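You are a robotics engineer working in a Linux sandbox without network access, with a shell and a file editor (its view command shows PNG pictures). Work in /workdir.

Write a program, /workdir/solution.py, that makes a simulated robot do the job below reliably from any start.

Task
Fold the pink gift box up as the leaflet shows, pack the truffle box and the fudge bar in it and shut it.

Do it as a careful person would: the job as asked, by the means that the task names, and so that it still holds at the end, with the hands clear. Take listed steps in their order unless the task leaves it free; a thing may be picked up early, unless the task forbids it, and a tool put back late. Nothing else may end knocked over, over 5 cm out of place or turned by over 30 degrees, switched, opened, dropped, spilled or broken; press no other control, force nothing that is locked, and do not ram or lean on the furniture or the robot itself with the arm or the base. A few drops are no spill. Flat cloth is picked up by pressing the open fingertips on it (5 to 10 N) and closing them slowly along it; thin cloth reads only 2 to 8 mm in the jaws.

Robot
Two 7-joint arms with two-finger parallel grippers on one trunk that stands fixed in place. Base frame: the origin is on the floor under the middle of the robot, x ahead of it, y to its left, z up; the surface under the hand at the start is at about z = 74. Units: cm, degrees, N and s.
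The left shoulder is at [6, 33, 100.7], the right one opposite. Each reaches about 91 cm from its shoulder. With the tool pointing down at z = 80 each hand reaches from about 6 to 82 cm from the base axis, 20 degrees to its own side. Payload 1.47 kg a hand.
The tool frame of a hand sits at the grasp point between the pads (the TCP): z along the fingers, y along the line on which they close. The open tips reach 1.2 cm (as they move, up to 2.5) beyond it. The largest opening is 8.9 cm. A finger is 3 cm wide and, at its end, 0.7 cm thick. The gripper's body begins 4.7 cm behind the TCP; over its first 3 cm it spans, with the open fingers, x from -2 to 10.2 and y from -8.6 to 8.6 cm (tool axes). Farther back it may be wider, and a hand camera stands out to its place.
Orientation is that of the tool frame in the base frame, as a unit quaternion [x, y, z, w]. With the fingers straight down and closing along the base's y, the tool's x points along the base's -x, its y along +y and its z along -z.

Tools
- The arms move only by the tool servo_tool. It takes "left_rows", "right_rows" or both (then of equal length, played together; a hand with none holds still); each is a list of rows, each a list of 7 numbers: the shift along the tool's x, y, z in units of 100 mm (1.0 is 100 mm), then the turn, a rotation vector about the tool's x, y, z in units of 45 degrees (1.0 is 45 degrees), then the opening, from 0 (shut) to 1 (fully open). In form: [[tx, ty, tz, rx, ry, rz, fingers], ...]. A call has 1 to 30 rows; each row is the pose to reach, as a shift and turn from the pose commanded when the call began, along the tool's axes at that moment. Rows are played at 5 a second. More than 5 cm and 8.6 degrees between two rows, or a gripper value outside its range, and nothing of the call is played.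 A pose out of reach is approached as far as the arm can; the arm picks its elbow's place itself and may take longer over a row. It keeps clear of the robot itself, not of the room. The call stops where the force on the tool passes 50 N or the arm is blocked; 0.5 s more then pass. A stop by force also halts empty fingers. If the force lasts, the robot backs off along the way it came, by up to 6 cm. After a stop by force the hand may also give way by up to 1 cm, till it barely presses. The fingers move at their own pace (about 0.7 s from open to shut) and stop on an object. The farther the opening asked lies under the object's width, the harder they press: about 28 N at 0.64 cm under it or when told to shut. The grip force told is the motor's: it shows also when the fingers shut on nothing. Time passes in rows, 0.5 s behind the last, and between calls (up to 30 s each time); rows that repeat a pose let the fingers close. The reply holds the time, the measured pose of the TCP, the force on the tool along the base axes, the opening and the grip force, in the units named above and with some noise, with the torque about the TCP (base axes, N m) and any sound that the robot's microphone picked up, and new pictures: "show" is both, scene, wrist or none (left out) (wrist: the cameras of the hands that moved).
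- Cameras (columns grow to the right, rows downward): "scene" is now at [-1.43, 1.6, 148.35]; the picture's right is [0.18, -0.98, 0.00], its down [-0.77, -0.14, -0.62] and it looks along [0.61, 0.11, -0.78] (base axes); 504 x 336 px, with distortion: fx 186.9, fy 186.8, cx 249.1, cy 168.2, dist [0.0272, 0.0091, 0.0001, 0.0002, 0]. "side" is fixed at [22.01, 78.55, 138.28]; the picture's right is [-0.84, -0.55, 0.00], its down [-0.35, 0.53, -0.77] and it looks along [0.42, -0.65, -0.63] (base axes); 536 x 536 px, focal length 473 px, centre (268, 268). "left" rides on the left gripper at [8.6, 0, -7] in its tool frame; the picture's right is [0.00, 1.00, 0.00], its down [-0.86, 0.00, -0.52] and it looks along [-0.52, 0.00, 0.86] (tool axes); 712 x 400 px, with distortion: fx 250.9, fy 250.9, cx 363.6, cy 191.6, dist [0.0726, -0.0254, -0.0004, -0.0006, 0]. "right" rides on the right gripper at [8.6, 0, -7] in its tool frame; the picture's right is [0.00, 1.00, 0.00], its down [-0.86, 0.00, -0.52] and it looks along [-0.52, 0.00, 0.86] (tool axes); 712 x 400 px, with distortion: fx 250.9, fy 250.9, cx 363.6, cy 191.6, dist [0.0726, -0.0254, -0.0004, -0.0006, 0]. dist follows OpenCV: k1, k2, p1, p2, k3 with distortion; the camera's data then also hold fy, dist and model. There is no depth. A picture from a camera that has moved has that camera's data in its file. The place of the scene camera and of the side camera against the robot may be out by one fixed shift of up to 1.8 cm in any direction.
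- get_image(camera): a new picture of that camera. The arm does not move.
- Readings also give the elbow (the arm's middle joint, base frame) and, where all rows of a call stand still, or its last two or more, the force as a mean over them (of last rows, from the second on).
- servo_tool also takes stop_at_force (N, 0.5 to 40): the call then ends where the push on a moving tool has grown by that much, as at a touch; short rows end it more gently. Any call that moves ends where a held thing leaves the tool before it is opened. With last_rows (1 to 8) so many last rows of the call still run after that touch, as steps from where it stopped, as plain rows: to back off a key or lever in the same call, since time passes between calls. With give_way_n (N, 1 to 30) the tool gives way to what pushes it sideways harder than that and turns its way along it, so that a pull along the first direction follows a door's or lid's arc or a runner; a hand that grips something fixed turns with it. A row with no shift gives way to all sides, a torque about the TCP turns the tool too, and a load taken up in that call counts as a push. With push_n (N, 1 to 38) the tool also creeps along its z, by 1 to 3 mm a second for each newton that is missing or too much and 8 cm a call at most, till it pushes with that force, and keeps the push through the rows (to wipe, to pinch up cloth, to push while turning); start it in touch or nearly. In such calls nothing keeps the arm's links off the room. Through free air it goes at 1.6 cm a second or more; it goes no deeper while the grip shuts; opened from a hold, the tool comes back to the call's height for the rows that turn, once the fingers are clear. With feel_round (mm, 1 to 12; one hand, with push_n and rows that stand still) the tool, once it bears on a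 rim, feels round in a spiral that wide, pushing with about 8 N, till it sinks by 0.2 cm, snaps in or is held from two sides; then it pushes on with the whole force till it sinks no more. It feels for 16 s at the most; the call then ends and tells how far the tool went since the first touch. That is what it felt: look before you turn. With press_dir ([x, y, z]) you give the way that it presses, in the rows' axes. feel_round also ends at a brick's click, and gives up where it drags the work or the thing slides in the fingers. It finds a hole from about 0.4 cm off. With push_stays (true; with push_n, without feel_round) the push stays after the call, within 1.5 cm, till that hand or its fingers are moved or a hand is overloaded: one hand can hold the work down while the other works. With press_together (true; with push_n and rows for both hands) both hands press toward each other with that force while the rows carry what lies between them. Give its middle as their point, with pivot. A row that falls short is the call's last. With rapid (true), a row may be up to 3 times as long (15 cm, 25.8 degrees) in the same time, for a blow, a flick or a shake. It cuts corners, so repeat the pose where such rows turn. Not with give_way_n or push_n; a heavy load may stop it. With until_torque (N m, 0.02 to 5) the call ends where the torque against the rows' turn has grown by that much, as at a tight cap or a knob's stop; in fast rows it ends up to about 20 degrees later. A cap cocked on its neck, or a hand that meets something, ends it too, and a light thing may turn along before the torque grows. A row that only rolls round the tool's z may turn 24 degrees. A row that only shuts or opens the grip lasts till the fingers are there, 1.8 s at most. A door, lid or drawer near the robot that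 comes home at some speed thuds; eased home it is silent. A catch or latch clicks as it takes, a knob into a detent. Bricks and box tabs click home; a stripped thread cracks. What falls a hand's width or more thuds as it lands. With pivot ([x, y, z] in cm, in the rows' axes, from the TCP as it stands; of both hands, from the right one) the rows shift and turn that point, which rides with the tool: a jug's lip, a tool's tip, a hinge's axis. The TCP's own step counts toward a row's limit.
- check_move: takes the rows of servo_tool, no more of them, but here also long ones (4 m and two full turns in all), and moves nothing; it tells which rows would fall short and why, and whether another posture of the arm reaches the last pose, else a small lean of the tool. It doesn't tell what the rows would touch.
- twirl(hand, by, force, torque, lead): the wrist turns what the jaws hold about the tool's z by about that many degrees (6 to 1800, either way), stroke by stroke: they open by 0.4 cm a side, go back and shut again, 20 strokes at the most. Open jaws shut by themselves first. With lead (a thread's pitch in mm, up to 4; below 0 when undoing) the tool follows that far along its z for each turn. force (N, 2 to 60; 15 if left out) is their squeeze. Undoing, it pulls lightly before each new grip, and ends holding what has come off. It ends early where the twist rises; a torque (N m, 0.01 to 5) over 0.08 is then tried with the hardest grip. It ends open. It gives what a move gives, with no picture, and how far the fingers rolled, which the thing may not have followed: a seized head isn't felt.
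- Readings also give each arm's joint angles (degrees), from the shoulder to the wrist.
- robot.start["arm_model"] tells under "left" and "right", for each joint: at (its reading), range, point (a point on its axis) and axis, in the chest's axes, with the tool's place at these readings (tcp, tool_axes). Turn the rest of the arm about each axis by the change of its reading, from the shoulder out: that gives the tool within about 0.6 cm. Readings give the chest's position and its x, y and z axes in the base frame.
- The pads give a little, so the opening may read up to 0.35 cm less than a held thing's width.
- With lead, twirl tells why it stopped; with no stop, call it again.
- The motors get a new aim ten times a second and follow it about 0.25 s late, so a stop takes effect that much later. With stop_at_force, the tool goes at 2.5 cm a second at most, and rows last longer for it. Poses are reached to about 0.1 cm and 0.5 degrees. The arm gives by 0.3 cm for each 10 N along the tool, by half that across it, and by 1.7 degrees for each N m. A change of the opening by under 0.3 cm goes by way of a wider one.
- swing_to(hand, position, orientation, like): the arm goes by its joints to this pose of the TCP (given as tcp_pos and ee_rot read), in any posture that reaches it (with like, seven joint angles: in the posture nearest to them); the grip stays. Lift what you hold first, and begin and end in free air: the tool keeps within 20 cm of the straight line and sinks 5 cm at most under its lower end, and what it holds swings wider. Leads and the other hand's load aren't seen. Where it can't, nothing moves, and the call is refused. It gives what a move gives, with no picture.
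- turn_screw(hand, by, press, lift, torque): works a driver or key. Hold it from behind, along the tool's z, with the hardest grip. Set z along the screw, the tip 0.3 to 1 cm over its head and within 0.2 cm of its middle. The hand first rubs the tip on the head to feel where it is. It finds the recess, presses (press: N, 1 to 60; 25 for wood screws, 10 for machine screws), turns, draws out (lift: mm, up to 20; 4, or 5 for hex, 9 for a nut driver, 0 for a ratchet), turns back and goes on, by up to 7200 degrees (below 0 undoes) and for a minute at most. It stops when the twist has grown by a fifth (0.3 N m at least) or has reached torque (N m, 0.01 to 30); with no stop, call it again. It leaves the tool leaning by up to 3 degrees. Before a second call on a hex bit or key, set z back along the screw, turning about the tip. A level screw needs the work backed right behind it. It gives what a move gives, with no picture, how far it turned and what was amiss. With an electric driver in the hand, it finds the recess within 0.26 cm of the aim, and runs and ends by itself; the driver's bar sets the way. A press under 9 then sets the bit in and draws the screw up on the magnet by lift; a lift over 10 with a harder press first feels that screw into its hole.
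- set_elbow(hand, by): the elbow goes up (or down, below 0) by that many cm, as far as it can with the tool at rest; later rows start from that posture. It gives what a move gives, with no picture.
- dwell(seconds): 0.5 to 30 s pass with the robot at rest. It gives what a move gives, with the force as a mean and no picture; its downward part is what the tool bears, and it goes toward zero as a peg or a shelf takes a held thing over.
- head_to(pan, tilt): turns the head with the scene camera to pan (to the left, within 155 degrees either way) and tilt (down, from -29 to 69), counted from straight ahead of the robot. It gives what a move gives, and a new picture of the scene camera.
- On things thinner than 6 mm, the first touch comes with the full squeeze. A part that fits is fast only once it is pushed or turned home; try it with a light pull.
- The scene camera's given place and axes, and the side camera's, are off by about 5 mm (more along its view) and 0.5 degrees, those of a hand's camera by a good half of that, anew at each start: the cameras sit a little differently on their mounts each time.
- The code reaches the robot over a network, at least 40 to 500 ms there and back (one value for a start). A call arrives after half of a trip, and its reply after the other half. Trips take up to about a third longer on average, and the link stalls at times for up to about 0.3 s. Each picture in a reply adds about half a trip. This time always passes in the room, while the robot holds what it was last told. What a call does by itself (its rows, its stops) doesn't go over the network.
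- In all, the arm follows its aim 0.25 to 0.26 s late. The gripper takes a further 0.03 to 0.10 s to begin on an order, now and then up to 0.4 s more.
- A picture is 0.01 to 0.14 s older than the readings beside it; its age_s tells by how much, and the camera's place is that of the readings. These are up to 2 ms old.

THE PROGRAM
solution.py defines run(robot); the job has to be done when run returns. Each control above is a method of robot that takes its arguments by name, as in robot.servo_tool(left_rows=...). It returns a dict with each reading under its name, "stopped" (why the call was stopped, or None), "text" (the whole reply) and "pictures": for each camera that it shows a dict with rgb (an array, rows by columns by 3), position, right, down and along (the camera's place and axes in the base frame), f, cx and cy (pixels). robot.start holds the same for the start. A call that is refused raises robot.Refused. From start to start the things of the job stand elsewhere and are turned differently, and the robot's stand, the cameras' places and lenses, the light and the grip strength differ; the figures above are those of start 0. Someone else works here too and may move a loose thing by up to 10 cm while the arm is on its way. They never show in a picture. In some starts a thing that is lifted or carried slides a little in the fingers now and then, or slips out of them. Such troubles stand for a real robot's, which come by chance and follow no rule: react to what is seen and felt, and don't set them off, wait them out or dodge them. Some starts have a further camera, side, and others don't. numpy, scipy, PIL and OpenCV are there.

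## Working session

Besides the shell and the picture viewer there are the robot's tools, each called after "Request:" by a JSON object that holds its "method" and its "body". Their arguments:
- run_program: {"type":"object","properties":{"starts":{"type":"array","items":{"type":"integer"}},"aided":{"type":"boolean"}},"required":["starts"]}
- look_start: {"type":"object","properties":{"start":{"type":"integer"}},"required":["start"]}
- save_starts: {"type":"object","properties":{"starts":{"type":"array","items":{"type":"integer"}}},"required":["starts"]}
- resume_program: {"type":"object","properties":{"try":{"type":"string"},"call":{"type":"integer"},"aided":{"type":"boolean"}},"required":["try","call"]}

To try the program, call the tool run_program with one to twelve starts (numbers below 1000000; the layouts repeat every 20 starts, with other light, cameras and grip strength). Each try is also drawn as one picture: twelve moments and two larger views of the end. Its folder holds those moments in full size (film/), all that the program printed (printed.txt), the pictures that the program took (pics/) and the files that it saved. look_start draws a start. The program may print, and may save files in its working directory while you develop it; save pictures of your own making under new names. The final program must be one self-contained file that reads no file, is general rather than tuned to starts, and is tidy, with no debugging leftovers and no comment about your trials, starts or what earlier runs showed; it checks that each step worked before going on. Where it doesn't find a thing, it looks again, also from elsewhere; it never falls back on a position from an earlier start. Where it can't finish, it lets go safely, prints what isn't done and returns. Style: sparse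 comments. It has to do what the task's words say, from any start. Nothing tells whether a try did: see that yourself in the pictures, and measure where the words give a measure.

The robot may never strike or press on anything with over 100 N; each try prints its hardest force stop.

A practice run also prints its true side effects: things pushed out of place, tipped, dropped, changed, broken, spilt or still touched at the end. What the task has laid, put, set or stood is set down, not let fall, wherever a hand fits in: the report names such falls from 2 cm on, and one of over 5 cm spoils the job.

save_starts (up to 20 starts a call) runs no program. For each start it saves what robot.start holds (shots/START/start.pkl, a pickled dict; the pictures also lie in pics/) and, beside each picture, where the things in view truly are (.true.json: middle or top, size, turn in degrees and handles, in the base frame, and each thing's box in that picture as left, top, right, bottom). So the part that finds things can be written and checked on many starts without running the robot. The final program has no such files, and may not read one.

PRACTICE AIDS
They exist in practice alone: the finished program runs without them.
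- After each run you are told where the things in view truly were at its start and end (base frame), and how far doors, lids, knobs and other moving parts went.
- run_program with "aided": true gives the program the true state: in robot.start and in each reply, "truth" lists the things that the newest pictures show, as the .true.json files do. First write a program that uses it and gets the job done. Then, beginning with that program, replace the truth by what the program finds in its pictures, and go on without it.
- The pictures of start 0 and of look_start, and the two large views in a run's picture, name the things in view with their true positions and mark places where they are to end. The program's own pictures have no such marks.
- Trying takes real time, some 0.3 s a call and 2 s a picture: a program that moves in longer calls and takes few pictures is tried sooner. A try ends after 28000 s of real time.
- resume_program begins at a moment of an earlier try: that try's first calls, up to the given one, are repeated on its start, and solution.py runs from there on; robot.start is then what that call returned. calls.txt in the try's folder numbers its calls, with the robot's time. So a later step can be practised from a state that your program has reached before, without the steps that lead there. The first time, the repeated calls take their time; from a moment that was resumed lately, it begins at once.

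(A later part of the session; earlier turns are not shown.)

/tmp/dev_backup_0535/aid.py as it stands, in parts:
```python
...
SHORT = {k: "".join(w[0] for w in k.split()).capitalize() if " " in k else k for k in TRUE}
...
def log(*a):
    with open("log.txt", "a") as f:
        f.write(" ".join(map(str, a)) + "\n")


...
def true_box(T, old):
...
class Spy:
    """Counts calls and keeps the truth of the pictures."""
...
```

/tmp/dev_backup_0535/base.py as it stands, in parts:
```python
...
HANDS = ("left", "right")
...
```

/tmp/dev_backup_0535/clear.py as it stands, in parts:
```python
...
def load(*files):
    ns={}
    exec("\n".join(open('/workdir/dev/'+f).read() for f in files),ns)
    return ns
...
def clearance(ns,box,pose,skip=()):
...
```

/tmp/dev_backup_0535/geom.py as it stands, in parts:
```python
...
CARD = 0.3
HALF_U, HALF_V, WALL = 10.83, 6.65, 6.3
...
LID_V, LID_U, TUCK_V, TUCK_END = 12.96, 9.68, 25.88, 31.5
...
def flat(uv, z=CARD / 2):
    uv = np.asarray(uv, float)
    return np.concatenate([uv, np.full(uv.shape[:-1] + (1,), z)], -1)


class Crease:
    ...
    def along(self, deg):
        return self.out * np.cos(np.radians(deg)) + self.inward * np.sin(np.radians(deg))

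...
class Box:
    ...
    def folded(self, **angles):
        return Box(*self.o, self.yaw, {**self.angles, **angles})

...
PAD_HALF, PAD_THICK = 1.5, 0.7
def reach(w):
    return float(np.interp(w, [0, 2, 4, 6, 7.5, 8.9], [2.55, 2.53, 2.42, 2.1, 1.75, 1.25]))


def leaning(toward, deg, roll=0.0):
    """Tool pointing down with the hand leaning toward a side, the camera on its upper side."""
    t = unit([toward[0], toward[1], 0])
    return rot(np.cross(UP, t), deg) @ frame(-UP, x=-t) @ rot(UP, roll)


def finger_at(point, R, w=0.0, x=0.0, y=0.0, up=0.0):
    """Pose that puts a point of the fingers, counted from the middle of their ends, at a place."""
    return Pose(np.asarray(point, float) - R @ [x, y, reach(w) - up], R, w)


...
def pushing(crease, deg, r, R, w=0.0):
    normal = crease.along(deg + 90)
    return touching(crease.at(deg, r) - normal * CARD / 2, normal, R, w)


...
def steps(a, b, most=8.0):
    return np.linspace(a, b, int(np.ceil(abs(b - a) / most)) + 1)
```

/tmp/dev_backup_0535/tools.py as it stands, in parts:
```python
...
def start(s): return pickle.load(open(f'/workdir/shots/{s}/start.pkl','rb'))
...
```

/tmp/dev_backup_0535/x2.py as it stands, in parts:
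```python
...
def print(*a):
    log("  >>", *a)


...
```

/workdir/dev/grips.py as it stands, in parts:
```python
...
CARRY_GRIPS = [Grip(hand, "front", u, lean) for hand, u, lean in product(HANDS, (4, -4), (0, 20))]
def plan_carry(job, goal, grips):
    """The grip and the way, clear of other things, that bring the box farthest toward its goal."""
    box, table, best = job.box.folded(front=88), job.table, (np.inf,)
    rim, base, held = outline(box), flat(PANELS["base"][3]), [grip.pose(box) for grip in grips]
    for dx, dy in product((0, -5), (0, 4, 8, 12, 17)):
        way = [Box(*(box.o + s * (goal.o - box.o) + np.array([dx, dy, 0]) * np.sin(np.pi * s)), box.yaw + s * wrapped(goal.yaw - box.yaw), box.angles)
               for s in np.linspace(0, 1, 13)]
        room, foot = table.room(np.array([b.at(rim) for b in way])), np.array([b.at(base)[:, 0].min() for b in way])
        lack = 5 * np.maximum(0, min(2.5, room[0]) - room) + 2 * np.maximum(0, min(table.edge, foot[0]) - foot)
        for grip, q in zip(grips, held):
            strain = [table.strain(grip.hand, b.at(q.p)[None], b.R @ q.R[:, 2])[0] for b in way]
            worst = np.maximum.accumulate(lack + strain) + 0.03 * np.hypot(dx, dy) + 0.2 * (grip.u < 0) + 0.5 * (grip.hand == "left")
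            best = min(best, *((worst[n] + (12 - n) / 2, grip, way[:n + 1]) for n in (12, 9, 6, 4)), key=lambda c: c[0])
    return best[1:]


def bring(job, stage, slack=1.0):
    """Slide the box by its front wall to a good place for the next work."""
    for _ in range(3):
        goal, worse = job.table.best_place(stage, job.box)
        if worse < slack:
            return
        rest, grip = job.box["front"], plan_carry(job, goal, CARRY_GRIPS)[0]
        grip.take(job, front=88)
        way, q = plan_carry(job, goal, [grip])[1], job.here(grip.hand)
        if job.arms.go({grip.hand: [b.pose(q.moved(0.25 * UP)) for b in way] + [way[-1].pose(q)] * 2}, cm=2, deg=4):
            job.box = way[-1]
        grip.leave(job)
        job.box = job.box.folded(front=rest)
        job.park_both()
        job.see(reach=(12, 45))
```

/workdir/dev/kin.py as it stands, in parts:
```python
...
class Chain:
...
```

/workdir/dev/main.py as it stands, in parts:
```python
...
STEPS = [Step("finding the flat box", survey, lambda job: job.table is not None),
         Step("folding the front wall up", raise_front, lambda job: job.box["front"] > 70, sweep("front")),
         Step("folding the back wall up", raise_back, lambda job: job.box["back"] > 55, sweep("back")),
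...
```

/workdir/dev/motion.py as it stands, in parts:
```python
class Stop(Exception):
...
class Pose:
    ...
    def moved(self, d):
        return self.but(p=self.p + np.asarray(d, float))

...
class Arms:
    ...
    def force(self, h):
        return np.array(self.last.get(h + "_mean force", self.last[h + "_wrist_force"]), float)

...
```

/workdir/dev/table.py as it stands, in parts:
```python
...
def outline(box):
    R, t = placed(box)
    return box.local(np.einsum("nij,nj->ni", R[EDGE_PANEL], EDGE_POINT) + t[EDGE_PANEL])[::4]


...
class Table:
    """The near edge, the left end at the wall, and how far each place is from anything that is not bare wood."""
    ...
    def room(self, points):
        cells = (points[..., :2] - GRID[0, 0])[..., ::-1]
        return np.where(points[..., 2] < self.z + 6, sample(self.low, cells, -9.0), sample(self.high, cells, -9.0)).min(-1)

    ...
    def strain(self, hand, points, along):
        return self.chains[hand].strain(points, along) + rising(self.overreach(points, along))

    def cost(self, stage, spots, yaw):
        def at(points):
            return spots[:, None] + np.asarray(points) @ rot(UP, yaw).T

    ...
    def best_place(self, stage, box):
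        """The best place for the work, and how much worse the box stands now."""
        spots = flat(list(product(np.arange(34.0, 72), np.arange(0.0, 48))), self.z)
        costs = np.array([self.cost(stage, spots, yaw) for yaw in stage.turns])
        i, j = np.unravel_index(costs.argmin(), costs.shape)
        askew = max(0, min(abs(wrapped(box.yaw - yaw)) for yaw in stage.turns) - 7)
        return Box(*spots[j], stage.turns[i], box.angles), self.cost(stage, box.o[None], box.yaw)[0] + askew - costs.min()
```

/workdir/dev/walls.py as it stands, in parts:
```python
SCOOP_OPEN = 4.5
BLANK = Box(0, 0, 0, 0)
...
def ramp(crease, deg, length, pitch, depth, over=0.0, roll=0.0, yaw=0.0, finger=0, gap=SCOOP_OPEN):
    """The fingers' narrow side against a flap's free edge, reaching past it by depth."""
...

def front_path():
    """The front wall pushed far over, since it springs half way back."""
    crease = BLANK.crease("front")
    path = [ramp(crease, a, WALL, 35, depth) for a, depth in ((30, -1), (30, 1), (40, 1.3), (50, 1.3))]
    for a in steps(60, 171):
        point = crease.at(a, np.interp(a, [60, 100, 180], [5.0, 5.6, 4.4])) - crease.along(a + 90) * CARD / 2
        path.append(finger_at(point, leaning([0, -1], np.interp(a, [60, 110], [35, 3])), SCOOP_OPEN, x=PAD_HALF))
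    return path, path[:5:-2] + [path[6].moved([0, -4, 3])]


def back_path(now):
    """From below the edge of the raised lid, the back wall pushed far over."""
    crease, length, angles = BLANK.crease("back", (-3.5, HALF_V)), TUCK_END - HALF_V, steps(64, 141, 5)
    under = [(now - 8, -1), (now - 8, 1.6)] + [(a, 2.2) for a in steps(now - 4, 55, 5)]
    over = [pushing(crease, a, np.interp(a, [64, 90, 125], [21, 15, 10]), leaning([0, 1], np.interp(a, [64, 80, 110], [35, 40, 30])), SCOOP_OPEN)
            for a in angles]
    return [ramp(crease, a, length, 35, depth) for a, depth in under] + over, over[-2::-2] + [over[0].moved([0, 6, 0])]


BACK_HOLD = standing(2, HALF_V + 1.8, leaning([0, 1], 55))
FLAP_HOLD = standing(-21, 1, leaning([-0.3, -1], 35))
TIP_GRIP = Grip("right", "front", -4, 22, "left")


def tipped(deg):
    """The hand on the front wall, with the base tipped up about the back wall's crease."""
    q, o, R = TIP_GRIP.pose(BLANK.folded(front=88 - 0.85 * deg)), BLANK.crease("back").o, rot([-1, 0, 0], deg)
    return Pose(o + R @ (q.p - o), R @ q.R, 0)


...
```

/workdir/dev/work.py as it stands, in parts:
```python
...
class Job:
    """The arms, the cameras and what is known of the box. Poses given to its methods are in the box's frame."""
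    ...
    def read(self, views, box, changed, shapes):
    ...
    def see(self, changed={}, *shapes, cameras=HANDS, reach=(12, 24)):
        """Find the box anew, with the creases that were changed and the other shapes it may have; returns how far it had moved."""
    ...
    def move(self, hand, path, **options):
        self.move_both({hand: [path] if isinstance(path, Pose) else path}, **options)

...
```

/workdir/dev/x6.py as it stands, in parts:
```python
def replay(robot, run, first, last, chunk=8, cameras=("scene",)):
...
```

```bash
cd /workdir/dev; sed -n '80,100p' ../runs/055_start9/trace.txt | cut -c1-210 | sed -E "s/servo play<//"; cat > x7.py <<'E'


def run(robot):
    replay(robot, "055_start9", 94, 96, 4, ("scene",))
E
./mk 99 "x6.py x7.py"
```

```text
80 148.7 take<break_back<raise_back [('l', 0, 8.88, [0.05, -0.04, 0.04]), ('r', 8, 0.27, [0.01, 0.32, 0.1], '48 29 -4 123 21 -2 28')]
81 151.4 set<take<break_back<raise_back [('l', 0, 8.88, [0.19, 0.28, -0.05]), ('r', 10, 0.27, [0.16, 0.24, 0.08], '76 36 -32 111 7 22 46')]
82 153.1 hover<break_back<raise_back [('l', 5, 0.0, [0.3, -0.4, 0.2], '-31 32 17 105 47 70 -132'), ('r', 0, 0.27, [0.3, 0.4, 0.1])]
83 154.8 holding_down<__enter__<break_back<raise_ [('l', 5, 0.0, [0.1, 0.4, -0.4], '-26 41 19 108 51 58 -138'), ('r', 0, 0.27, [0.0, 0.4, 0.5])]
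84 156.6 press<holding_down<__enter__<break_back< [('l', 5, 0.0, [2.34, -1.11, 9.32], '-27 41 19 108 51 58 -139'), ('r', 0, 0.33, [0.09, 0.3, 0.08])]
85 158.3 press<holding_down<__enter__<break_back< [('l', 5, 0.0, [1.66, -0.28, 15.53], '-27 41 19 108 51 58 -139'), ('r', 0, 0.33, [0.23, 0.38, 0.01])]
86 165.4 break_back<raise_back [('l', 0, 0.0, [1.5, -2.0, 18.0]), ('r', 29, 4.47, [0.6, 0.0, 0.3], '82 26 -40 102 -1 43 47')]
87 166.9 holding_down<__exit__<break_back<raise_b [('l', 4, 0.0, [0.2, 0.3, -0.5], '-27 38 19 108 50 60 -136'), ('r', 0, 4.47, [0.1, -0.1, 0.3])]
88 169.0 break_back<raise_back [('l', 7, 4.53, [0.8, -1.2, 0.4], '-38 23 7 103 28 75 -134'), ('r', 0, 4.47, [-0.1, -0.1, 0.3])]
89 171.7 hover<break_back<raise_back [('l', 0, 4.53, [-0.3, -0.2, 0.5]), ('r', 10, 0.0, [0.2, 0.0, 0.3], '76 0 -16 136 39 12 -50')]
90 173.9 holding_down<__enter__<raise_back [('l', 0, 4.53, [0.4, 0.4, 0.5]), ('r', 7, 0.0, [0.1, 0.0, 0.0], '72 29 -8 119 106 8 -111')]
91 175.7 press<holding_down<__enter__<raise_back [('l', 0, 4.53, [-0.07, 0.29, 0.11]), ('r', 5, 0.0, [-0.31, 1.07, 10.49], '72 29 -9 118 110 9 -115')]
92 177.4 press<holding_down<__enter__<raise_back [('l', 0, 4.53, [-0.14, -0.14, -0.25]), ('r', 5, 0.0, [1.4, 1.46, 14.62], '72 29 -9 118 112 9 -116')]
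93 177.4 get_i view<see<see<raise_back [('l', 0, 0, None), ('r', 0, 0, None)]
94 177.4 get_i view<see<see<raise_back [('l', 0, 0, None), ('r', 0, 0, None)]
95 186.1 raise_back [('l', 30, 4.49, [0.0, 1.7, 1.9], '-13 18 24 127 38 38 -110'), ('r', 0, 0.0, [1.5, 1.2, 14.7])]
96 187.4 raise_back [('l', 3, 4.49, [0.53, 0.93, 1.71], '-13 18 24 127 38 38 -110'), ('r', 0, 0.0, [0.97, 1.49, 14.71])]
97 190.1 raise_back [('l', 10, 4.49, [0.5, 0.1, 0.6], '-32 11 10 112 32 74 -125'), ('r', 0, 0.0, [0.6, 1.0, 16.1])]
98 191.6 holding_down<__exit__<raise_back [('l', 0, 4.49, [0.9, -0.7, 0.3]), ('r', 4, 0.0, [-0.9, 0.1, 0.2], '71 26 -7 120 98 7 -103')]
99 194.8 park<park_both<raise_back [('l', 0, 4.49, [-0.5, 0.9, -0.4]), ('r', 12, 8.87, [0.2, 0.1, 0.3], '46 8 -41 123 69 68 -124')]
100 196.6 swing swing<swing<park<park_both<raise_back [('l', 0, 4.49, [-0.4, -0.3, 0.1]), ('r', 0, 8.87, [-0.4, -0.6, 0.2], '5 6 1 123 64 64 -121')]
```

Request:
{"method": "resume_program", "body": {"try": "055_start9", "call": 94, "aided": true}}

```text
start 9: the program ran to its end; ended at 194 s after 18 calls; force stops 1, the hardest at 50 N; side effects: gift lid is still touched; gift left inner is still touched; picture: runs/058_start9/film.png
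truly, at the start (base frame, cm): pink gift box middle [56.9, 33.1, 74.1], turned -53.0 degrees; truffle box middle [55.3, -14.2, 76.1], turned 3.0 degrees; pink gift box inside top [57.3, 33.3, 74.3], turned -53.0 degrees; fudge bar middle [54.1, -3.3, 76.1], turned 10.0 degrees; marble slab middle [54.7, -8.8, 74.6], turned 6.0 degrees; pink gift box front wall middle [49.2, 27.2, 74.1], turned to 0.0 degrees (shut 90.0, open 0.0); pink gift box left front ear middle [41.1, 38.0, 74.1], turned to -0.0 degrees (shut 90.0, open 0.0); pink gift box left outer wall middle [48.5, 44.2, 74.1], turned to 0.0 degrees (shut 90.0, open 0.0); pink gift box right front ear middle [57.4, 16.5, 74.1], turned to -0.0 degrees (shut 90.0, open 0.0); pink gift box left wall top middle [46.4, 47.0, 74.1], turned to 0.0 degrees (shut 90.0, open 0.0); pink gift box left inner wall middle [44.3, 49.7, 74.1], turned to 0.0 degrees (shut 90.0, open 0.0); pink gift box right outer wall middle [65.4, 21.9, 74.1], turned to 0.0 degrees (shut 90.0, open 0.0)
truly, at the end (base frame, cm): pink gift box middle [56.3, 15.0, 74.1], turned 0.0 degrees; pink gift box inside top [56.3, 15.4, 74.3], turned 0.0 degrees; fudge bar middle [54.1, -3.3, 76.1], turned 10.0 degrees; pink gift box left inner wall middle [35.4, 15.0, 74.1], turned to 0.2 degrees (shut 90.0, open 0.0); pink gift box lid middle [56.3, 17.7, 79.3], turned to 118.7 degrees (shut 90.0, open 0.0); pink gift box left wall top middle [38.8, 15.0, 74.1], turned to -0.3 degrees (shut 90.0, open 0.0); pink gift box left outer wall middle [42.3, 15.0, 74.1], turned to 0.0 degrees (shut 90.0, open 0.0); pink gift box back wall middle [56.3, 22.9, 77.1], turned to 66.6 degrees (shut 90.0, open 0.0); pink gift box left lid wing middle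 [44.2, 17.5, 79.3], turned to 0.1 degrees (shut 90.0, open 0.0); pink gift box tuck flap middle [56.3, 8.4, 78.6], turned to -1.7 degrees (shut 90.0, open 0.0); pink gift box left back ear middle [42.8, 22.8, 76.9], turned to 0.6 degrees (shut 90.0, open 0.0); pink gift box front wall middle [56.3, 6.5, 76.7], turned to 54.1 degrees (shut 90.0, open 0.0); pink gift box left front ear middle [42.8, 6.5, 76.6], turned to -1.1 degrees (shut 90.0, open 0.0); pink gift box right lid wing middle [68.4, 17.6, 79.3], turned to 0.3 degrees (shut 90.0, open 0.0); pink gift box right back ear middle [69.8, 22.9, 76.9], turned to 0.3 degrees (shut 90.0, open 0.0); pink gift box right outer wall middle [70.3, 15.0, 74.2], turned to 0.2 degrees (shut 90.0, open 0.0)
truly, parts that move: pink gift box front wall turns from 90 (shut) to 0 (open) degrees: 0 at the start, 0 to 135.4 on the way, 54.1 at the end; pink gift box left front ear turns from 90 (shut) to 0 (open) degrees: -0 at the start, -2 to 0.2 on the way, -1.1 at the end; pink gift box left outer wall turns from 90 (shut) to 0 (open) degrees: 0 at the start, -1.2 to 1.8 on the way, 0 at the end; pink gift box right front ear turns from 90 (shut) to 0 (open) degrees: -0 at the start, -2 to 0.2 on the way, -1.2 at the end; pink gift box left wall top turns from 90 (shut) to 0 (open) degrees: 0 at the start, -0.4 to 0.4 on the way, -0.3 at the end; pink gift box left inner wall turns from 90 (shut) to 0 (open) degrees: 0 at the start, -0.5 to 0.6 on the way, 0.2 at the end; pink gift box right outer wall turns from 90 (shut) to 0 (open) degrees: 0 at the start, 0 to 1.8 on the way, 0.2 at the end; pink gift box back wall turns from 90 (shut) to 0 (open) degrees: 0 at the start, 0 to 66.6 on the way, 66.6 at the end
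```

```bash
cd /workdir/dev; ./lg 1 190
```

```text
== 058_start9/
95 0 96 [56.3 15.1] 0.2 tilt 0 {'front': 62, 'back': 18} L [ 0.  0. -0.] R [ 2.  1. 14.] 0.01
95 4 98 [56.3 15. ] 0.2 tilt 0 {'front': 62, 'back': 31, 'lid': 3} L [0. 1. 0.] R [ 3.  2. 14.] 0.01
95 8 100 [56.3 15. ] 0.1 tilt 0 {'front': 62, 'back': 45, 'lid': 7} L [-0.  0. -1.] R [ 1.  1. 14.] 0.01
95 12 102 [56.3 15. ] 0.1 tilt 0 {'front': 62, 'back': 65, 'lid': 12} L [-1.  2.  4.] R [ 2.  2. 14.] 0.01
95 16 104 [56.3 15. ] 0.1 tilt 0 {'front': 62, 'back': 58, 'lid': 54} L [-1.  1.  1.] R [ 2.  1. 15.] 0.01
95 20 106 [56.3 15. ] 0.1 tilt 0 {'front': 62, 'back': 61, 'lid': 82} L [0. 2. 1.] R [ 0.  2. 15.] 0.01
95 24 108 [56.3 15. ] 0.0 tilt 0 {'front': 62, 'back': 65, 'lid': 112} L [0. 1. 3.] R [ 0.  2. 14.] 0.01
95 28 110 [56.3 15. ] 0.0 tilt 0 {'front': 54, 'back': 67, 'lid': 119, 'tuck': -2} L [1. 1. 2.] R [ 2.  2. 14.] 0.01
96 0 112 [56.3 15. ] 0.0 tilt 0 {'front': 54, 'back': 67, 'lid': 119, 'tuck': -2} L [0. 2. 3.] R [ 1.  2. 14.] 0.01
```

```bash
cd /workdir/dev; grep -n "def back_path" -A14 /tmp/dev_backup_0535/walls.py; grep -h "raise_back" ../runs/04[0-9]*/log.txt | sed -E 's/ e\[[^]]*\] a[0-9.]+//g' | cut -c1-150 | head -20
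```

```text
64:def back_path(now):
65-    crease, angles = BLANK.crease("back", (-4, HALF_V)), steps(now - 6, 140, 5)
66-    path = [pushing(crease, a, np.interp(a, [70, 125], [16.5, 10]), leaning([0, 1], np.interp(a, [45, 110], [65, 30])), SCOOP_OPEN)
67-            for a in angles]
68-    back = [q for q, a in zip(path, angles) if a > 62][::-2]
69-    return [path[0].moved(11 * crease.along(angles[0]))] + path, back + [back[-1].moved([0, 6, 0])]
70-
71-
72-BASE_HOLD = standing(0, 0.5, leaning([0, -1], 25))
73-FLAP_HOLD = standing(-21, 1, leaning([-0.3, -1], 35))
74-
75-
76-def back_stage():
77-    poses = [("right", BASE_HOLD), ("right", FLAP_HOLD), ("left", wall_scoop("back")[0][0]), ("left", back_path(24)[0][0])]
78-    return Stage((51, 14, 0), (0, -10, -20), BLANK.folded(front=80), poses, [(-21, 1)])
  raise_back 105/148 w6 [90 t=153] back=24 | err 0.07 0.19 0.4 
  raise_back 420/540 w5 [98 t=172] back=64 | err -0.01 0.06 0.2 
  raise_back 147/194 w4 [86 t=157]  | err -0.04 0.17 0.1 
  raise_back 110/146 w5 [117 t=209] back=24 | err -0.02 0.14 0.1 
  raise_back 422/541 w5 [127 t=232] back=65 | err -0.05 0.06 0.0 
  raise_back 38/141 w39? 311/543 w42? 310/542 w41? [126 t=226] back=25 moved [0.2, -0.4] 0.5 | err -0.06 -0.02 0.2 back+17 lid-25
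  raise_back 252/524 w54? 446/903 w70? 445/903 w71? [135 t=254] Lfe=-30 back=54 | err -0.04 -0.03 -0.2 back+36 lid-75
  raise_back 90/319 w23 [149 t=283] back=40 | err 0.01 0.02 0.2 back+23 lid-73
  raise_back 239/538 w51? 418/915 w76? 441/920 w68? [158 t=303] back=83 lid=-40 | err 0.03 -0.06 -0.1 back+64 lid-120
```

```bash
cd /workdir/dev; cat kin.py | sed -n 1,85p; cat > t26.py <<'E'
from tools import *
from clear import load
ns=load('base.py','kin.py','motion.py','geom.py','eyes.py','table.py','work.py','grips.py','walls.py','sides.py','pack.py','lid.py'); globals().update(ns)
np.set_printoptions(precision=1,suppress=True,linewidth=200)
S=pickle.load(open(glob.glob('/workdir/runs/'+sys.argv[1])[0]+'/states.pkl','rb')); s=S[int(sys.argv[2])]
ch={h:Chain({**start(6),**s['model']},h) for h in HANDS}
table=Table.__new__(Table); vars(table).update(s['table'],chains=ch); box=Box(*s['box'])
st=eval(sys.argv[3]+'()'); goal,worse=table.best_place(st,box); print('edge',table.edge,'wall',table.wall,'box',box.o,box.yaw,'goal',goal.o,goal.yaw,worse)
for yaw in st.turns:
    print(yaw)
    for y in range(8,28,4): print('  ',y,table.cost(st,flat([(x,y) for x in range(48,68,2)],74),yaw))
for hand,q in st.poses: print(hand,table.strain(hand,goal.at(q.p)[None],goal.R@q.R[:,2]))
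E
python3 t26.py 055_start6 1 back_stage
```

```text
POSTURE = np.array([0, 0.3, 1.0, 0, 0.3, 0, 0])
LEVER = np.array([1, 1, 1, 20, 20, 20.0])
WRIST = 24.7


class Chain:
    def __init__(self, start, hand):
        m = start["arm_model"][hand]
        o, C = np.array(start["chest position"], float), np.array(start["chest axes"], float).T
        self.q0 = np.radians(m["at"])
        self.lo, self.hi = np.radians(m["range"]).T
        self.points = o + np.array(m["point"]) @ C.T
        self.axes = np.array([unit(a) for a in m["axis"]]) @ C.T
        self.tcp = o + C @ np.array(m["tcp"])
        self.tool = Rot.from_matrix(C @ np.array(m["tool_axes"]).T).as_matrix()
        self.shoulder = self.points[0]

    def forward(self, q):
        turns = Rot.from_rotvec(self.axes * (q - self.q0)[:, None]).as_matrix()
        R, t = np.eye(3), np.zeros(3)
        points, axes = np.empty((7, 3)), np.empty((7, 3))
        for i in range(7):
            points[i], axes[i] = R @ self.points[i] + t, R @ self.axes[i]
            R = R @ turns[i]
            t = points[i] - R @ self.points[i]
        p = R @ self.tcp + t
        return p, R @ self.tool, np.vstack([np.cross(axes, p - points).T, axes.T]), points

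    def solve(self, pose, q, steps=40, pull=0.25):
        q = np.array(q, float)
        mid, half = (self.lo + self.hi) / 2, (self.hi - self.lo) / 2
        for _ in range(steps):
            p, R, J, _ = self.forward(q)
            err = np.r_[pose.p - p, Rot.from_matrix(pose.R @ R.T).as_rotvec()] * LEVER
            J = J * LEVER[:, None]
            inverse = J.T @ np.linalg.inv(J @ J.T + 0.5 * np.eye(6))
            step = inverse @ (err * min(1.0, 12 / max(np.linalg.norm(err), 1e-9)))
            if pull:
                slope = POSTURE * q + 3 * ((q - mid) / half) ** 9 / half
                step -= pull * (slope - np.linalg.pinv(J) @ (J @ slope))
            q = np.clip(q + np.clip(step, -0.4, 0.4), self.lo, self.hi)
        p, R, _, _ = self.forward(q)
        miss = np.linalg.norm(pose.p - p) + angle_between(R, pose.R) / 3
        return q, miss, float(POSTURE @ q ** 2 / 2 + 0.3 * np.sum(((q - mid) / half) ** 10))

    def posture(self, pose):
        d = pose.p - WRIST * pose.R[:, 2] - self.shoulder
        first = np.arctan2(d[1], d[0]) * np.sign(self.axes[0][2])
        found = [self.solve(pose, np.r_[first, np.radians([25, 0, 110, 0, 50, roll])]) for roll in (-110, 0, 110)]
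        return min(found, key=lambda f: 10 * max(f[1] - 0.1, 0) + f[2])

    def swivels(self, pose):
        """Postures for this pose with the elbow turned to either side, and how far the joints go for each."""
        found = [(0.0, self.posture(pose)[0])]
        for sign in (-1, 1):
            q, way = found[0][1], sign * np.array([1.0, 0, -1, 0, 0, 0, 0])
            for k in range(1, 15):
                free = np.linalg.svd(self.forward(q)[2])[2][-1]
                way = free * np.sign(free @ way)
                q = self.solve(pose, q + 0.15 * way, 2, 0)[0]
                found += [(0.15 * k, q)] * (k % 2 == 0)
        return found

    def roughness(self, q, poses, work):
        """How badly the arm follows poses from a posture, moving its joints as little as it can; work indexes those in touch."""
        total = 0.0
        for k, pose in enumerate(poses):
            last, (q, miss, odd) = q, self.solve(pose, q, 3, 0)
            total += 5 * max(0, miss - 0.1)
            if k in work:
                _, _, J, points = self.forward(q)
                ease, elbow = np.linalg.svd(J * LEVER[:, None], compute_uv=False)[-1], points[3] - self.shoulder
                cramped = max(0, 14 - elbow[2]) + max(0, abs(elbow[1]) - 21)
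                total += np.sum(((q - last) / 0.3) ** 4) + max(0, 3.5 - ease) ** 2 / 2 + (odd + cramped) / len(work)
        return total + odd / 2

    def strain(self, points, along):
        """By how much the wrist is too far out or too near the robot, with the tool at these points."""
        wrist = points - WRIST * along
        d = wrist - self.shoulder
        far = np.hypot(d @ along, np.linalg.norm(np.cross(d, along), axis=-1) - 7.6)
        near = np.minimum(np.linalg.norm(d[:, :2], axis=1), wrist[:, 0] + 2)
        return np.maximum(0, far - 58) ** 2 / 8 + np.maximum(0, 27 - near) / 2
edge 38.0 wall 84.0 box [56.1 18.3 74. ] 6.6003672851036415 goal [61. 17. 74.] 0.0 19.09379523687276
0
   8 [58.6 52.9 46.5 41.3 35.5 27.7 19.8 16.7 16.8 17. ]
   12 [53.2 44.3 39.  35.7 29.5 21.7 13.9 11.5 11.9 12.7]
   16 [53.2 44.2 36.1 28.2 20.3 12.4  5.4  3.3  4.5  5.9]
   20 [53.4 44.4 36.3 28.4 20.7 13.4  6.4  3.8  5.5  8. ]
   24 [53.8 45.2 37.7 30.5 23.6 17.1 10.9  9.1 12.3 17. ]
-10
   8 [61.1 55.3 49.8 44.5 36.1 27.7 19.8 17.7 18.1 20.2]
   12 [54.9 50.6 43.7 37.4 32.3 25.9 17.2 15.3 18.5 22.6]
   16 [52.6 43.5 35.3 30.1 26.8 20.3 12.8 12.4 17.6 23.6]
   20 [52.8 43.9 35.3 27.9 20.9 14.6  9.4 11.4 17.2 25.2]
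   24 [54.8 46.6 38.7 32.3 26.7 22.1 18.6 22.5 30.8 41.7]
-20
   8 [59.4 52.  45.8 40.3 31.2 24.9 22.8 27.7 34.2 43.4]
   12 [51.7 48.3 42.4 37.4 33.3 26.5 24.2 30.1 39.  49.6]
   16 [49.  41.8 37.4 32.9 29.3 27.9 29.5 36.2 45.2 58.1]
   20 [50.2 42.2 35.2 30.1 28.7 31.  34.  42.6 52.9 67.5]
   24 [55.1 48.7 43.3 39.4 37.1 36.6 40.7 52.8 67.5 84.7]
right [0.]
right [0.5]
right [0.]
left [0.]
left [0.]
```

```bash
cd /workdir/dev; cat >> t26.py <<'E'
class J: pass
job=J(); job.box=box; job.table=table
g,way=plan_carry(job,goal,CARRY_GRIPS); print(vars(g),len(way),way[-1].o,way[-1].yaw)
rim=outline(box.folded(front=88)); print(table.room(np.array([Box(*(box.o+s*(goal.o-box.o)),box.yaw*(1-s)).at(rim) for s in np.linspace(0,1,13)])))
for x in pickle.load(open(glob.glob('/workdir/runs/'+sys.argv[1])[0]+'/sees.pkl','rb')): print(x['call'],x['true'][0],round(x['true'][1]))
print(open(glob.glob('/workdir/runs/'+sys.argv[1])[0]+'/log.txt').read().count('swing'))
E
python3 t26.py 055_start6 1 back_stage | tail -20
```

```text
left [0.]
{'hand': 'right', 'name': 'front', 'u': -4, 'lean': 0, 'side': 'right'} 10 [56.2 17.3 74. ] 1.650091821275919
[5.7 5.3 4.9 4.4 4.  3.6 3.2 2.8 2.4 2.  1.6 1.3 0.9]
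24 [57.8 19.8 74. ] 12
35 [56.1 17.8 74. ] 6
41 [56.1 17.8 74. ] 6
47 [56.1 17.8 74. ] 6
58 [56.1 18.1 74. ] 6
65 [56.1 18.2 74. ] 6
68 [56.1 18.2 74. ] 6
77 [56.3 17.4 74. ] 2
80 [56.3 17.4 74. ] 2
89 [56.4 17.1 74. ] 0
92 [56.4 17.1 74. ] 0
101 [56.4 17.  74. ] 0
104 [56.4 17.  74. ] 0
123 [55.3 17.5 74. ] 2
131 [39.2 -5.  74. ] -63
135 [39.2 -5.  74. ] -63
5
```

```bash
cd /workdir/dev; python3 - <<'E'
s=open('walls.py').read()
old=s[s.index('def front_path'):s.index('BACK_HOLD = ')]
new='''def front_path():
    """The front wall pushed far over, since it springs half way back; where its ears scrape on the side flaps, slowly and straight down."""
    crease = BLANK.crease("front")

    def over(a):
        point = crease.at(a, np.interp(a, [60, 100, 130, 150, 172], [5.0, 5.6, 5.35, 4.5, 4.05])) - crease.along(a + 90) * CARD / 2
        return finger_at(point, leaning([0, -1], np.interp(a, [60, 110], [35, 3])), SCOOP_OPEN, x=PAD_HALF)

    under = [ramp(crease, a, WALL, 35, depth) for a, depth in ((30, -1), (30, 1), (40, 1.3), (50, 1.3))]
    return under + [over(a) for a in np.r_[steps(60, 130), steps(134, 172, 4)]], [*map(over, steps(160, 75, 15)), over(75).moved([0, -4, 3])]


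def back_path(now):
    """The lid lifted by its edge to make room, then pushed over from near the back wall. No finger slides across the tuck flap's crease."""
    crease, length = BLANK.crease("back", (-3.5, HALF_V)), TUCK_END - HALF_V

    def push(a, r, lean):
        return pushing(crease, a, r, leaning([0, 1], lean), SCOOP_OPEN)

    def over(a):
        return push(a, np.interp(a, [70, 125], [16.5, 10]), np.interp(a, [45, 110], [60, 30]))

    lift = [ramp(crease, a, length, 35, 2.2) for a in steps(min(now - 4, 31), 55, 5)] + [push(a, 22.4 + a / 250, 35) for a in steps(60, 78, 5)]
    start = [ramp(crease, min(now - 8, 27), length, 35, depth) for depth in (-1, 1.6)]
    lower = [*lift[-1:-6:-1], *(ramp(crease, a, length, 35, 2.2) for a in (47, 39, 31)), push(30, 19.5, 49)]
    return start + lift + lower + [over(a) for a in steps(30, 141, 6)], [*map(over, steps(130, 60, 10)), over(60).moved([0, 6, 0])]


'''
s=s.replace(old,new)
open('walls.py','w').write(s)
s=open('main.py').read()
s=s.replace('job.box["front"] > 70,','job.box["front"] > 77 - 3 * job.tries,')
open('main.py','w').write(s)
s=open('grips.py').read()
s=s.replace("min(2.5, room[0]) - room)","min(2.5, room[0], room[-1]) - room)")
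s=s.replace("(worst[n] + (12 - n) / 2, grip,","(worst[n] + (12 - n) / 2 + np.linalg.norm(way[n].o - goal.o) / 4, grip,")
s=s.replace('''        job.see(reach=(12, 45))
''','''        job.see(reach=(12, 45))
    if job.table.best_place(stage, job.box)[1] > 8:
        raise Stop("the box could not be slid to where the hands can work on it")
''')
open('grips.py','w').write(s)
E
python3 t26.py 055_start6 1 back_stage | grep hand
cat > t27.py <<'E'
from tools import *
from clear import load, clearance
ns=load('base.py','kin.py','motion.py','geom.py','eyes.py','table.py','work.py','grips.py','walls.py'); globals().update(ns)
np.set_printoptions(precision=1,suppress=True,linewidth=200)
path,back=back_path(20); c=BLANK.crease('back')
for i,q in enumerate(path+back):
    tip=q.p+q.R@[1.5,0,reach(4.5)]-c.o; a=np.degrees(np.arctan2(tip[2],tip[1])); rest=19 if i<10 else 36
    cl=clearance(ns,BLANK.folded(front=77,back=max(a+1,rest)),q); cl={k:v for k,v in cl.items() if not k[0].startswith('pad')}; m=min(cl,key=cl.get)
    print(i,'a %.0f r %.1f wrist v %.0f'%(a,np.hypot(*tip[1:]),q.back(24.7).p[1]),m,'%.1f'%cl[m],end=' | ' if i%2==0 else '\n')
E
python3 t27.py
cat > x7.py <<'E'


def run(robot):
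    job = Job(Spy(robot))
    job.box = Box(50, 23, 74, 0)

    def truth():
        job.robot.get_image(camera="scene")
        b = true_box(job.robot.T, job.box)
        log(job.robot.calls, np.round(b.o[:2], 1), {SHORT[a]: round(x) for a, x in b.angles.items() if abs(x) > 1.5}, job.arms.force("left"))
        return b

    job.box = truth()
    path, back = back_path(19)
    for part in (path[:11], path[11:16], path[16:26], path[26:36], path[36:] + path[-1:] * 3, back):
        job.move("left", part)
        truth()
E
./mk 99 "x7.py"
```

```text
{'hand': 'right', 'name': 'front', 'u': -4, 'lean': 0, 'side': 'right'} 13 [61. 17. 74.] 1.1546319456101628e-14
0 a 13 r 25.6 wrist v 48 ('link+', 'tuck') 4.1 | 1 a 9 r 23.7 wrist v 47 ('link+', 'tuck') 2.5
2 a 12 r 23.2 wrist v 46 ('link+', 'tuck') 1.6 | 3 a 17 r 23.1 wrist v 45 ('link+', 'tuck') 2.3
4 a 23 r 23.0 wrist v 45 ('link+', 'tuck') 2.3 | 5 a 28 r 22.9 wrist v 44 ('link+', 'tuck') 2.2
6 a 33 r 22.8 wrist v 42 ('link+', 'tuck') 2.1 | 7 a 39 r 22.7 wrist v 41 ('link+', 'tuck') 2.0
8 a 44 r 22.7 wrist v 40 ('link+', 'tuck') 2.0 | 9 a 49 r 22.7 wrist v 38 ('link+', 'tuck') 2.0
10 a 55 r 22.7 wrist v 37 ('link+', 'tuck') 2.0 | 11 a 60 r 22.5 wrist v 35 ('link+', 'tuck') 2.0
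12 a 64 r 22.6 wrist v 33 ('link+', 'tuck') 2.1 | 13 a 69 r 22.6 wrist v 32 ('link+', 'tuck') 2.3
14 a 73 r 22.6 wrist v 30 ('link+', 'tuck') 2.4 | 15 a 78 r 22.7 wrist v 28 ('cam', 'tuck') 8.6
16 a 78 r 22.7 wrist v 28 ('cam', 'tuck') 8.6 | 17 a 73 r 22.6 wrist v 30 ('link+', 'tuck') 2.4
18 a 69 r 22.6 wrist v 32 ('link+', 'tuck') 2.3 | 19 a 64 r 22.6 wrist v 33 ('link+', 'tuck') 2.1
20 a 60 r 22.5 wrist v 35 ('link+', 'tuck') 2.0 | 21 a 46 r 22.7 wrist v 39 ('link+', 'tuck') 2.0
22 a 37 r 22.7 wrist v 42 ('link+', 'tuck') 2.0 | 23 a 28 r 22.9 wrist v 44 ('link+', 'tuck') 2.4
24 a 30 r 19.2 wrist v 45 ('body', 'tuck') 1.2 | 25 a 29 r 16.3 wrist v 45 ('body', 'tuck') 1.3
26 a 35 r 16.4 wrist v 44 ('body', 'tuck') 0.0 | 27 a 41 r 16.4 wrist v 43 ('body', 'tuck') 0.5
28 a 47 r 16.4 wrist v 42 ('body', 'tuck') 1.1 | 29 a 53 r 16.5 wrist v 40 ('body', 'tuck') 1.5
30 a 59 r 16.5 wrist v 38 ('link+', 'tuck') 1.9 | 31 a 65 r 16.5 wrist v 36 ('cam', 'tuck') 2.5
32 a 70 r 16.4 wrist v 33 ('cam', 'tuck') 2.3 | 33 a 76 r 15.7 wrist v 31 ('cam', 'tuck') 1.6
34 a 82 r 15.0 wrist v 28 ('cam', 'tuck') 1.1 | 35 a 88 r 14.3 wrist v 26 ('cam', 'tuck') 0.9
36 a 94 r 13.6 wrist v 23 ('cam', 'tuck') 0.8 | 37 a 99 r 12.9 wrist v 21 ('cam', 'tuck') 0.7
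38 a 105 r 12.2 wrist v 19 ('cam', 'tuck') 0.7 | 39 a 111 r 11.6 wrist v 17 ('cam', 'tuck') 1.3
40 a 117 r 10.9 wrist v 17 ('link+', 'table') 12.0 | 41 a 123 r 10.2 wrist v 16 ('link+', 'table') 10.9
42 a 128 r 10.0 wrist v 15 ('link+', 'table') 10.2 | 43 a 134 r 10.1 wrist v 14 ('link+', 'table') 9.6
44 a 140 r 10.4 wrist v 13 ('link+', 'table') 9.0 | 45 a 129 r 10.0 wrist v 15 ('link+', 'table') 10.1
46 a 119 r 10.6 wrist v 16 ('link+', 'table') 11.6 | 47 a 109 r 11.8 wrist v 18 ('cam', 'tuck') 0.9
48 a 99 r 12.9 wrist v 21 ('cam', 'tuck') 0.7 | 49 a 89 r 14.1 wrist v 25 ('cam', 'tuck') 0.9
50 a 79 r 15.3 wrist v 29 ('cam', 'tuck') 1.3 | 51 a 69 r 16.5 wrist v 34 ('cam', 'tuck') 2.4
52 a 59 r 16.5 wrist v 38 ('link+', 'tuck') 1.9 | 53 a 45 r 20.2 wrist v 44 ('link+', 'tuck') 0.9
```

Request:
{"method": "resume_program", "body": {"try": "055_start9", "call": 94, "aided": true}}

```text
start 9: the program ran to its end; ended at 198 s after 13 calls; force stops 0; side effects: gift left inner is still touched; picture: runs/059_start9/film.png
truly, at the start (base frame, cm): pink gift box middle [56.9, 33.1, 74.1], turned -53.0 degrees; truffle box middle [55.3, -14.2, 76.1], turned 3.0 degrees; pink gift box inside top [57.3, 33.3, 74.3], turned -53.0 degrees; fudge bar middle [54.1, -3.3, 76.1], turned 10.0 degrees; marble slab middle [54.7, -8.8, 74.6], turned 6.0 degrees; pink gift box front wall middle [49.2, 27.2, 74.1], turned to 0.0 degrees (shut 90.0, open 0.0); pink gift box left front ear middle [41.1, 38.0, 74.1], turned to -0.0 degrees (shut 90.0, open 0.0); pink gift box left outer wall middle [48.5, 44.2, 74.1], turned to 0.0 degrees (shut 90.0, open 0.0); pink gift box right front ear middle [57.4, 16.5, 74.1], turned to -0.0 degrees (shut 90.0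, open 0.0); pink gift box left wall top middle [46.4, 47.0, 74.1], turned to 0.0 degrees (shut 90.0, open 0.0); pink gift box left inner wall middle [44.3, 49.7, 74.1], turned to 0.0 degrees (shut 90.0, open 0.0); pink gift box right outer wall middle [65.4, 21.9, 74.1], turned to 0.0 degrees (shut 90.0, open 0.0)
truly, at the end (base frame, cm): pink gift box middle [56.0, 13.3, 74.2], turned -3.0 degrees; truffle box middle [55.3, -14.2, 76.1], turned 3.0 degrees; pink gift box inside top [56.0, 13.7, 74.3], turned -3.0 degrees; fudge bar middle [54.1, -3.3, 76.1], turned 10.0 degrees; pink gift box left inner wall middle [35.1, 14.5, 74.1], turned to 0.3 degrees (shut 90.0, open 0.0); pink gift box left wall top middle [38.5, 14.3, 74.1], turned to -0.2 degrees (shut 90.0, open 0.0); pink gift box left outer wall middle [42.0, 14.1, 74.2], turned to -0.2 degrees (shut 90.0, open 0.0); pink gift box tuck flap middle [57.0, 30.4, 93.1], turned to -31.9 degrees (shut 90.0, open 0.0); pink gift box left back ear middle [43.0, 22.0, 76.9], turned to -0.3 degrees (shut 90.0, open 0.0); pink gift box left front ear middle [42.0, 6.0, 76.8], turned to -1.1 degrees (shut 90.0, open 0.0); pink gift box lid middle [56.7, 25.4, 85.7], turned to 1.0 degrees (shut 90.0, open 0.0); pink gift box left lid wing middle [44.7, 26.1, 85.9], turned to 0.1 degrees (shut 90.0, open 0.0); pink gift box back wall middle [56.5, 21.3, 77.0], turned to 64.2 degrees (shut 90.0, open 0.0); pink gift box right lid wing middle [68.7, 24.7, 85.9], turned to 0.3 degrees (shut 90.0, open 0.0); pink gift box front wall middle [55.5, 5.2, 76.9], turned to 62.3 degrees (shut 90.0, open 0.0); pink gift box right back ear middle [69.9, 20.4, 76.9], turned to -0.3 degrees (shut 90.0, open 0.0)
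truly, parts that move: pink gift box front wall turns from 90 (shut) to 0 (open) degrees: 0 at the start, 0 to 62.3 on the way, 62.3 at the end; pink gift box left front ear turns from 90 (shut) to 0 (open) degrees: -0 at the start, -1.1 to -0 on the way, -1.1 at the end; pink gift box left outer wall turns from 90 (shut) to 0 (open) degrees: 0 at the start, -0.2 to 2 on the way, -0.2 at the end; pink gift box right front ear turns from 90 (shut) to 0 (open) degrees: -0 at the start, -0 to -0 on the way, -0 at the end; pink gift box left wall top turns from 90 (shut) to 0 (open) degrees: 0 at the start, -0.3 to 0.1 on the way, -0.2 at the end; pink gift box left inner wall turns from 90 (shut) to 0 (open) degrees: 0 at the start, 0 to 0.3 on the way, 0.3 at the end; pink gift box right outer wall turns from 90 (shut) to 0 (open) degrees: 0 at the start, 0 to 0 on the way, 0 at the end; pink gift box tuck flap turns from 90 (shut) to 0 (open) degrees: 0 at the start, -38 to 1.4 on the way, -31.9 at the end
```

```bash
cd /workdir/dev; ./lg 1 190
```

```text
== 059_start9/
1 [56.3 15.1] {'front': 62, 'back': 18} [ 0.3 -0.8  0.7]
3 [56.3 15. ] {'front': 62, 'back': 50, 'lid': 8} [ 0.6  0.3 -0.6]
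5 [56.3 15. ] {'front': 62, 'back': 71, 'lid': 10} [-0.5  1.  -0.6]
7 [56.  13.7] {'front': 62, 'back': 28, 'Lo': 2} [ 9.2 16.4  8.8]
9 [56.  13.3] {'front': 62, 'back': 79, 'lid': 8, 'tuck': -9} [0.7 2.3 0.3]
11 [56.  13.3] {'front': 62, 'back': 134, 'lid': 4, 'tuck': -38} [-0.15  1.71  0.5 ]
13 [56.  13.3] {'front': 62, 'back': 64, 'tuck': -32} [0.2 0.  0.3]
```

```bash
cd /workdir/dev; python3 - <<'E'
s=open('walls.py').read()
old=s[s.index('    def over(a):\n        return push'):s.index('BACK_HOLD = ')]
new='''    def over(a):
        return push(a, np.interp(a, [75, 125], [16.8, 10]), np.interp(a, [80, 130], [59, 30]))

    start = [ramp(crease, min(now - 8, 27), length, 35, depth) for depth in (-1, 1.6)]
    lift = [ramp(crease, a, length, 35, 2.2) for a in steps(min(now - 4, 31), 55, 5)] + [push(a, 22.4 + a / 250, 35) for a in steps(60, 102, 6)]
    lower = [push(a, 22.6, 35) for a in steps(94, 60, 9)] + [push(51, 22.6, 41), push(42, 22.6, 47), push(34, 22, 52), push(33, 19.5, 57)]
    return start + lift + lower + [over(a) for a in steps(33, 141, 6)], [*map(over, steps(130, 60, 10)), over(60).moved([0, 6, 0])]


'''
s=s.replace(old,new)
open('walls.py','w').write(s)
s=open('t27.py').read().replace("rest=19 if i<10 else 36","rest=19 if i<12 else 42 if i<45 else 64").replace("    print(i,","    if cl[m]<2: print(i,")
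open('t27.py','w').write(s)
s=open('x7.py').read().replace("(path[:11], path[11:16], path[16:26], path[26:36], path[36:] + path[-1:] * 3, back)","(path[:19], path[19:28], path[28:29], path[29:39], path[39:] + path[-1:] * 3, back)")
open('x7.py','w').write(s)
E
python3 t27.py; ./mk 99 "x7.py"
```

```text
2 a 12 r 23.2 wrist v 46 ('link+', 'tuck') 1.6 | 8 a 44 r 22.7 wrist v 40 ('link+', 'tuck') 2.0 | 11 a 60 r 22.5 wrist v 35 ('link+', 'tuck') 2.0
23 a 60 r 22.5 wrist v 35 ('link+', 'tuck') 1.9
24 a 51 r 22.5 wrist v 40 ('link+', 'tuck') 1.9 | 25 a 42 r 22.4 wrist v 44 ('link+', 'tuck') 1.8
28 a 32 r 16.7 wrist v 45 ('cam', 'tuck') 2.0 | 29 a 38 r 16.7 wrist v 44 ('body', 'tuck') 1.1
30 a 44 r 16.7 wrist v 43 ('body', 'tuck') 0.8 | 31 a 50 r 16.8 wrist v 41 ('body', 'tuck') 1.6
```

Request:
{"method": "resume_program", "body": {"try": "055_start9", "call": 94, "aided": true}}

```text
start 9: the program ran to its end; ended at 197 s after 13 calls; force stops 0; side effects: gift left inner is still touched; picture: runs/060_start9/film.png
truly, at the start (base frame, cm): pink gift box middle [56.9, 33.1, 74.1], turned -53.0 degrees; truffle box middle [55.3, -14.2, 76.1], turned 3.0 degrees; pink gift box inside top [57.3, 33.3, 74.3], turned -53.0 degrees; fudge bar middle [54.1, -3.3, 76.1], turned 10.0 degrees; marble slab middle [54.7, -8.8, 74.6], turned 6.0 degrees; pink gift box front wall middle [49.2, 27.2, 74.1], turned to 0.0 degrees (shut 90.0, open 0.0); pink gift box left front ear middle [41.1, 38.0, 74.1], turned to -0.0 degrees (shut 90.0, open 0.0); pink gift box left outer wall middle [48.5, 44.2, 74.1], turned to 0.0 degrees (shut 90.0, open 0.0); pink gift box right front ear middle [57.4, 16.5, 74.1], turned to -0.0 degrees (shut 90.0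, open 0.0); pink gift box left wall top middle [46.4, 47.0, 74.1], turned to 0.0 degrees (shut 90.0, open 0.0); pink gift box left inner wall middle [44.3, 49.7, 74.1], turned to 0.0 degrees (shut 90.0, open 0.0); pink gift box right outer wall middle [65.4, 21.9, 74.1], turned to 0.0 degrees (shut 90.0, open 0.0)
truly, at the end (base frame, cm): pink gift box middle [56.3, 14.8, 74.2], turned 0.0 degrees; truffle box middle [55.3, -14.2, 76.1], turned 3.0 degrees; pink gift box inside top [56.3, 15.2, 74.3], turned 0.0 degrees; fudge bar middle [54.1, -3.3, 76.1], turned 10.0 degrees; pink gift box left inner wall middle [35.4, 14.9, 74.1], turned to 0.3 degrees (shut 90.0, open 0.0); pink gift box left wall top middle [38.8, 14.9, 74.1], turned to -0.0 degrees (shut 90.0, open 0.0); pink gift box left outer wall middle [42.3, 14.9, 74.2], turned to -0.4 degrees (shut 90.0, open 0.0); pink gift box left back ear middle [42.9, 22.8, 76.9], turned to -1.1 degrees (shut 90.0, open 0.0); pink gift box tuck flap middle [56.4, 30.1, 94.5], turned to 1.0 degrees (shut 90.0, open 0.0); pink gift box left front ear middle [42.8, 6.8, 76.8], turned to -1.1 degrees (shut 90.0, open 0.0); pink gift box lid middle [56.4, 26.5, 85.9], turned to 1.0 degrees (shut 90.0, open 0.0); pink gift box left lid wing middle [44.3, 26.7, 86.1], turned to 0.1 degrees (shut 90.0, open 0.0); pink gift box back wall middle [56.3, 22.7, 77.1], turned to 66.1 degrees (shut 90.0, open 0.0); pink gift box right lid wing middle [68.4, 26.5, 86.0], turned to 0.3 degrees (shut 90.0, open 0.0); pink gift box front wall middle [56.3, 6.7, 76.9], turned to 62.3 degrees (shut 90.0, open 0.0); pink gift box right back ear middle [69.8, 22.6, 76.9], turned to -1.1 degrees (shut 90.0, open 0.0)
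truly, parts that move: pink gift box front wall turns from 90 (shut) to 0 (open) degrees: 0 at the start, 0 to 62.3 on the way, 62.3 at the end; pink gift box left front ear turns from 90 (shut) to 0 (open) degrees: -0 at the start, -1.1 to -0 on the way, -1.1 at the end; pink gift box left outer wall turns from 90 (shut) to 0 (open) degrees: 0 at the start, -0.4 to 0 on the way, -0.4 at the end; pink gift box right front ear turns from 90 (shut) to 0 (open) degrees: -0 at the start, -0 to -0 on the way, -0 at the end; pink gift box left wall top turns from 90 (shut) to 0 (open) degrees: 0 at the start, -0.3 to 0 on the way, -0 at the end; pink gift box left inner wall turns from 90 (shut) to 0 (open) degrees: 0 at the start, 0 to 0.3 on the way, 0.3 at the end; pink gift box right outer wall turns from 90 (shut) to 0 (open) degrees: 0 at the start, 0 to 0 on the way, 0 at the end; pink gift box tuck flap turns from 90 (shut) to 0 (open) degrees: 0 at the start, 0 to 1.5 on the way, 1 at the end
```

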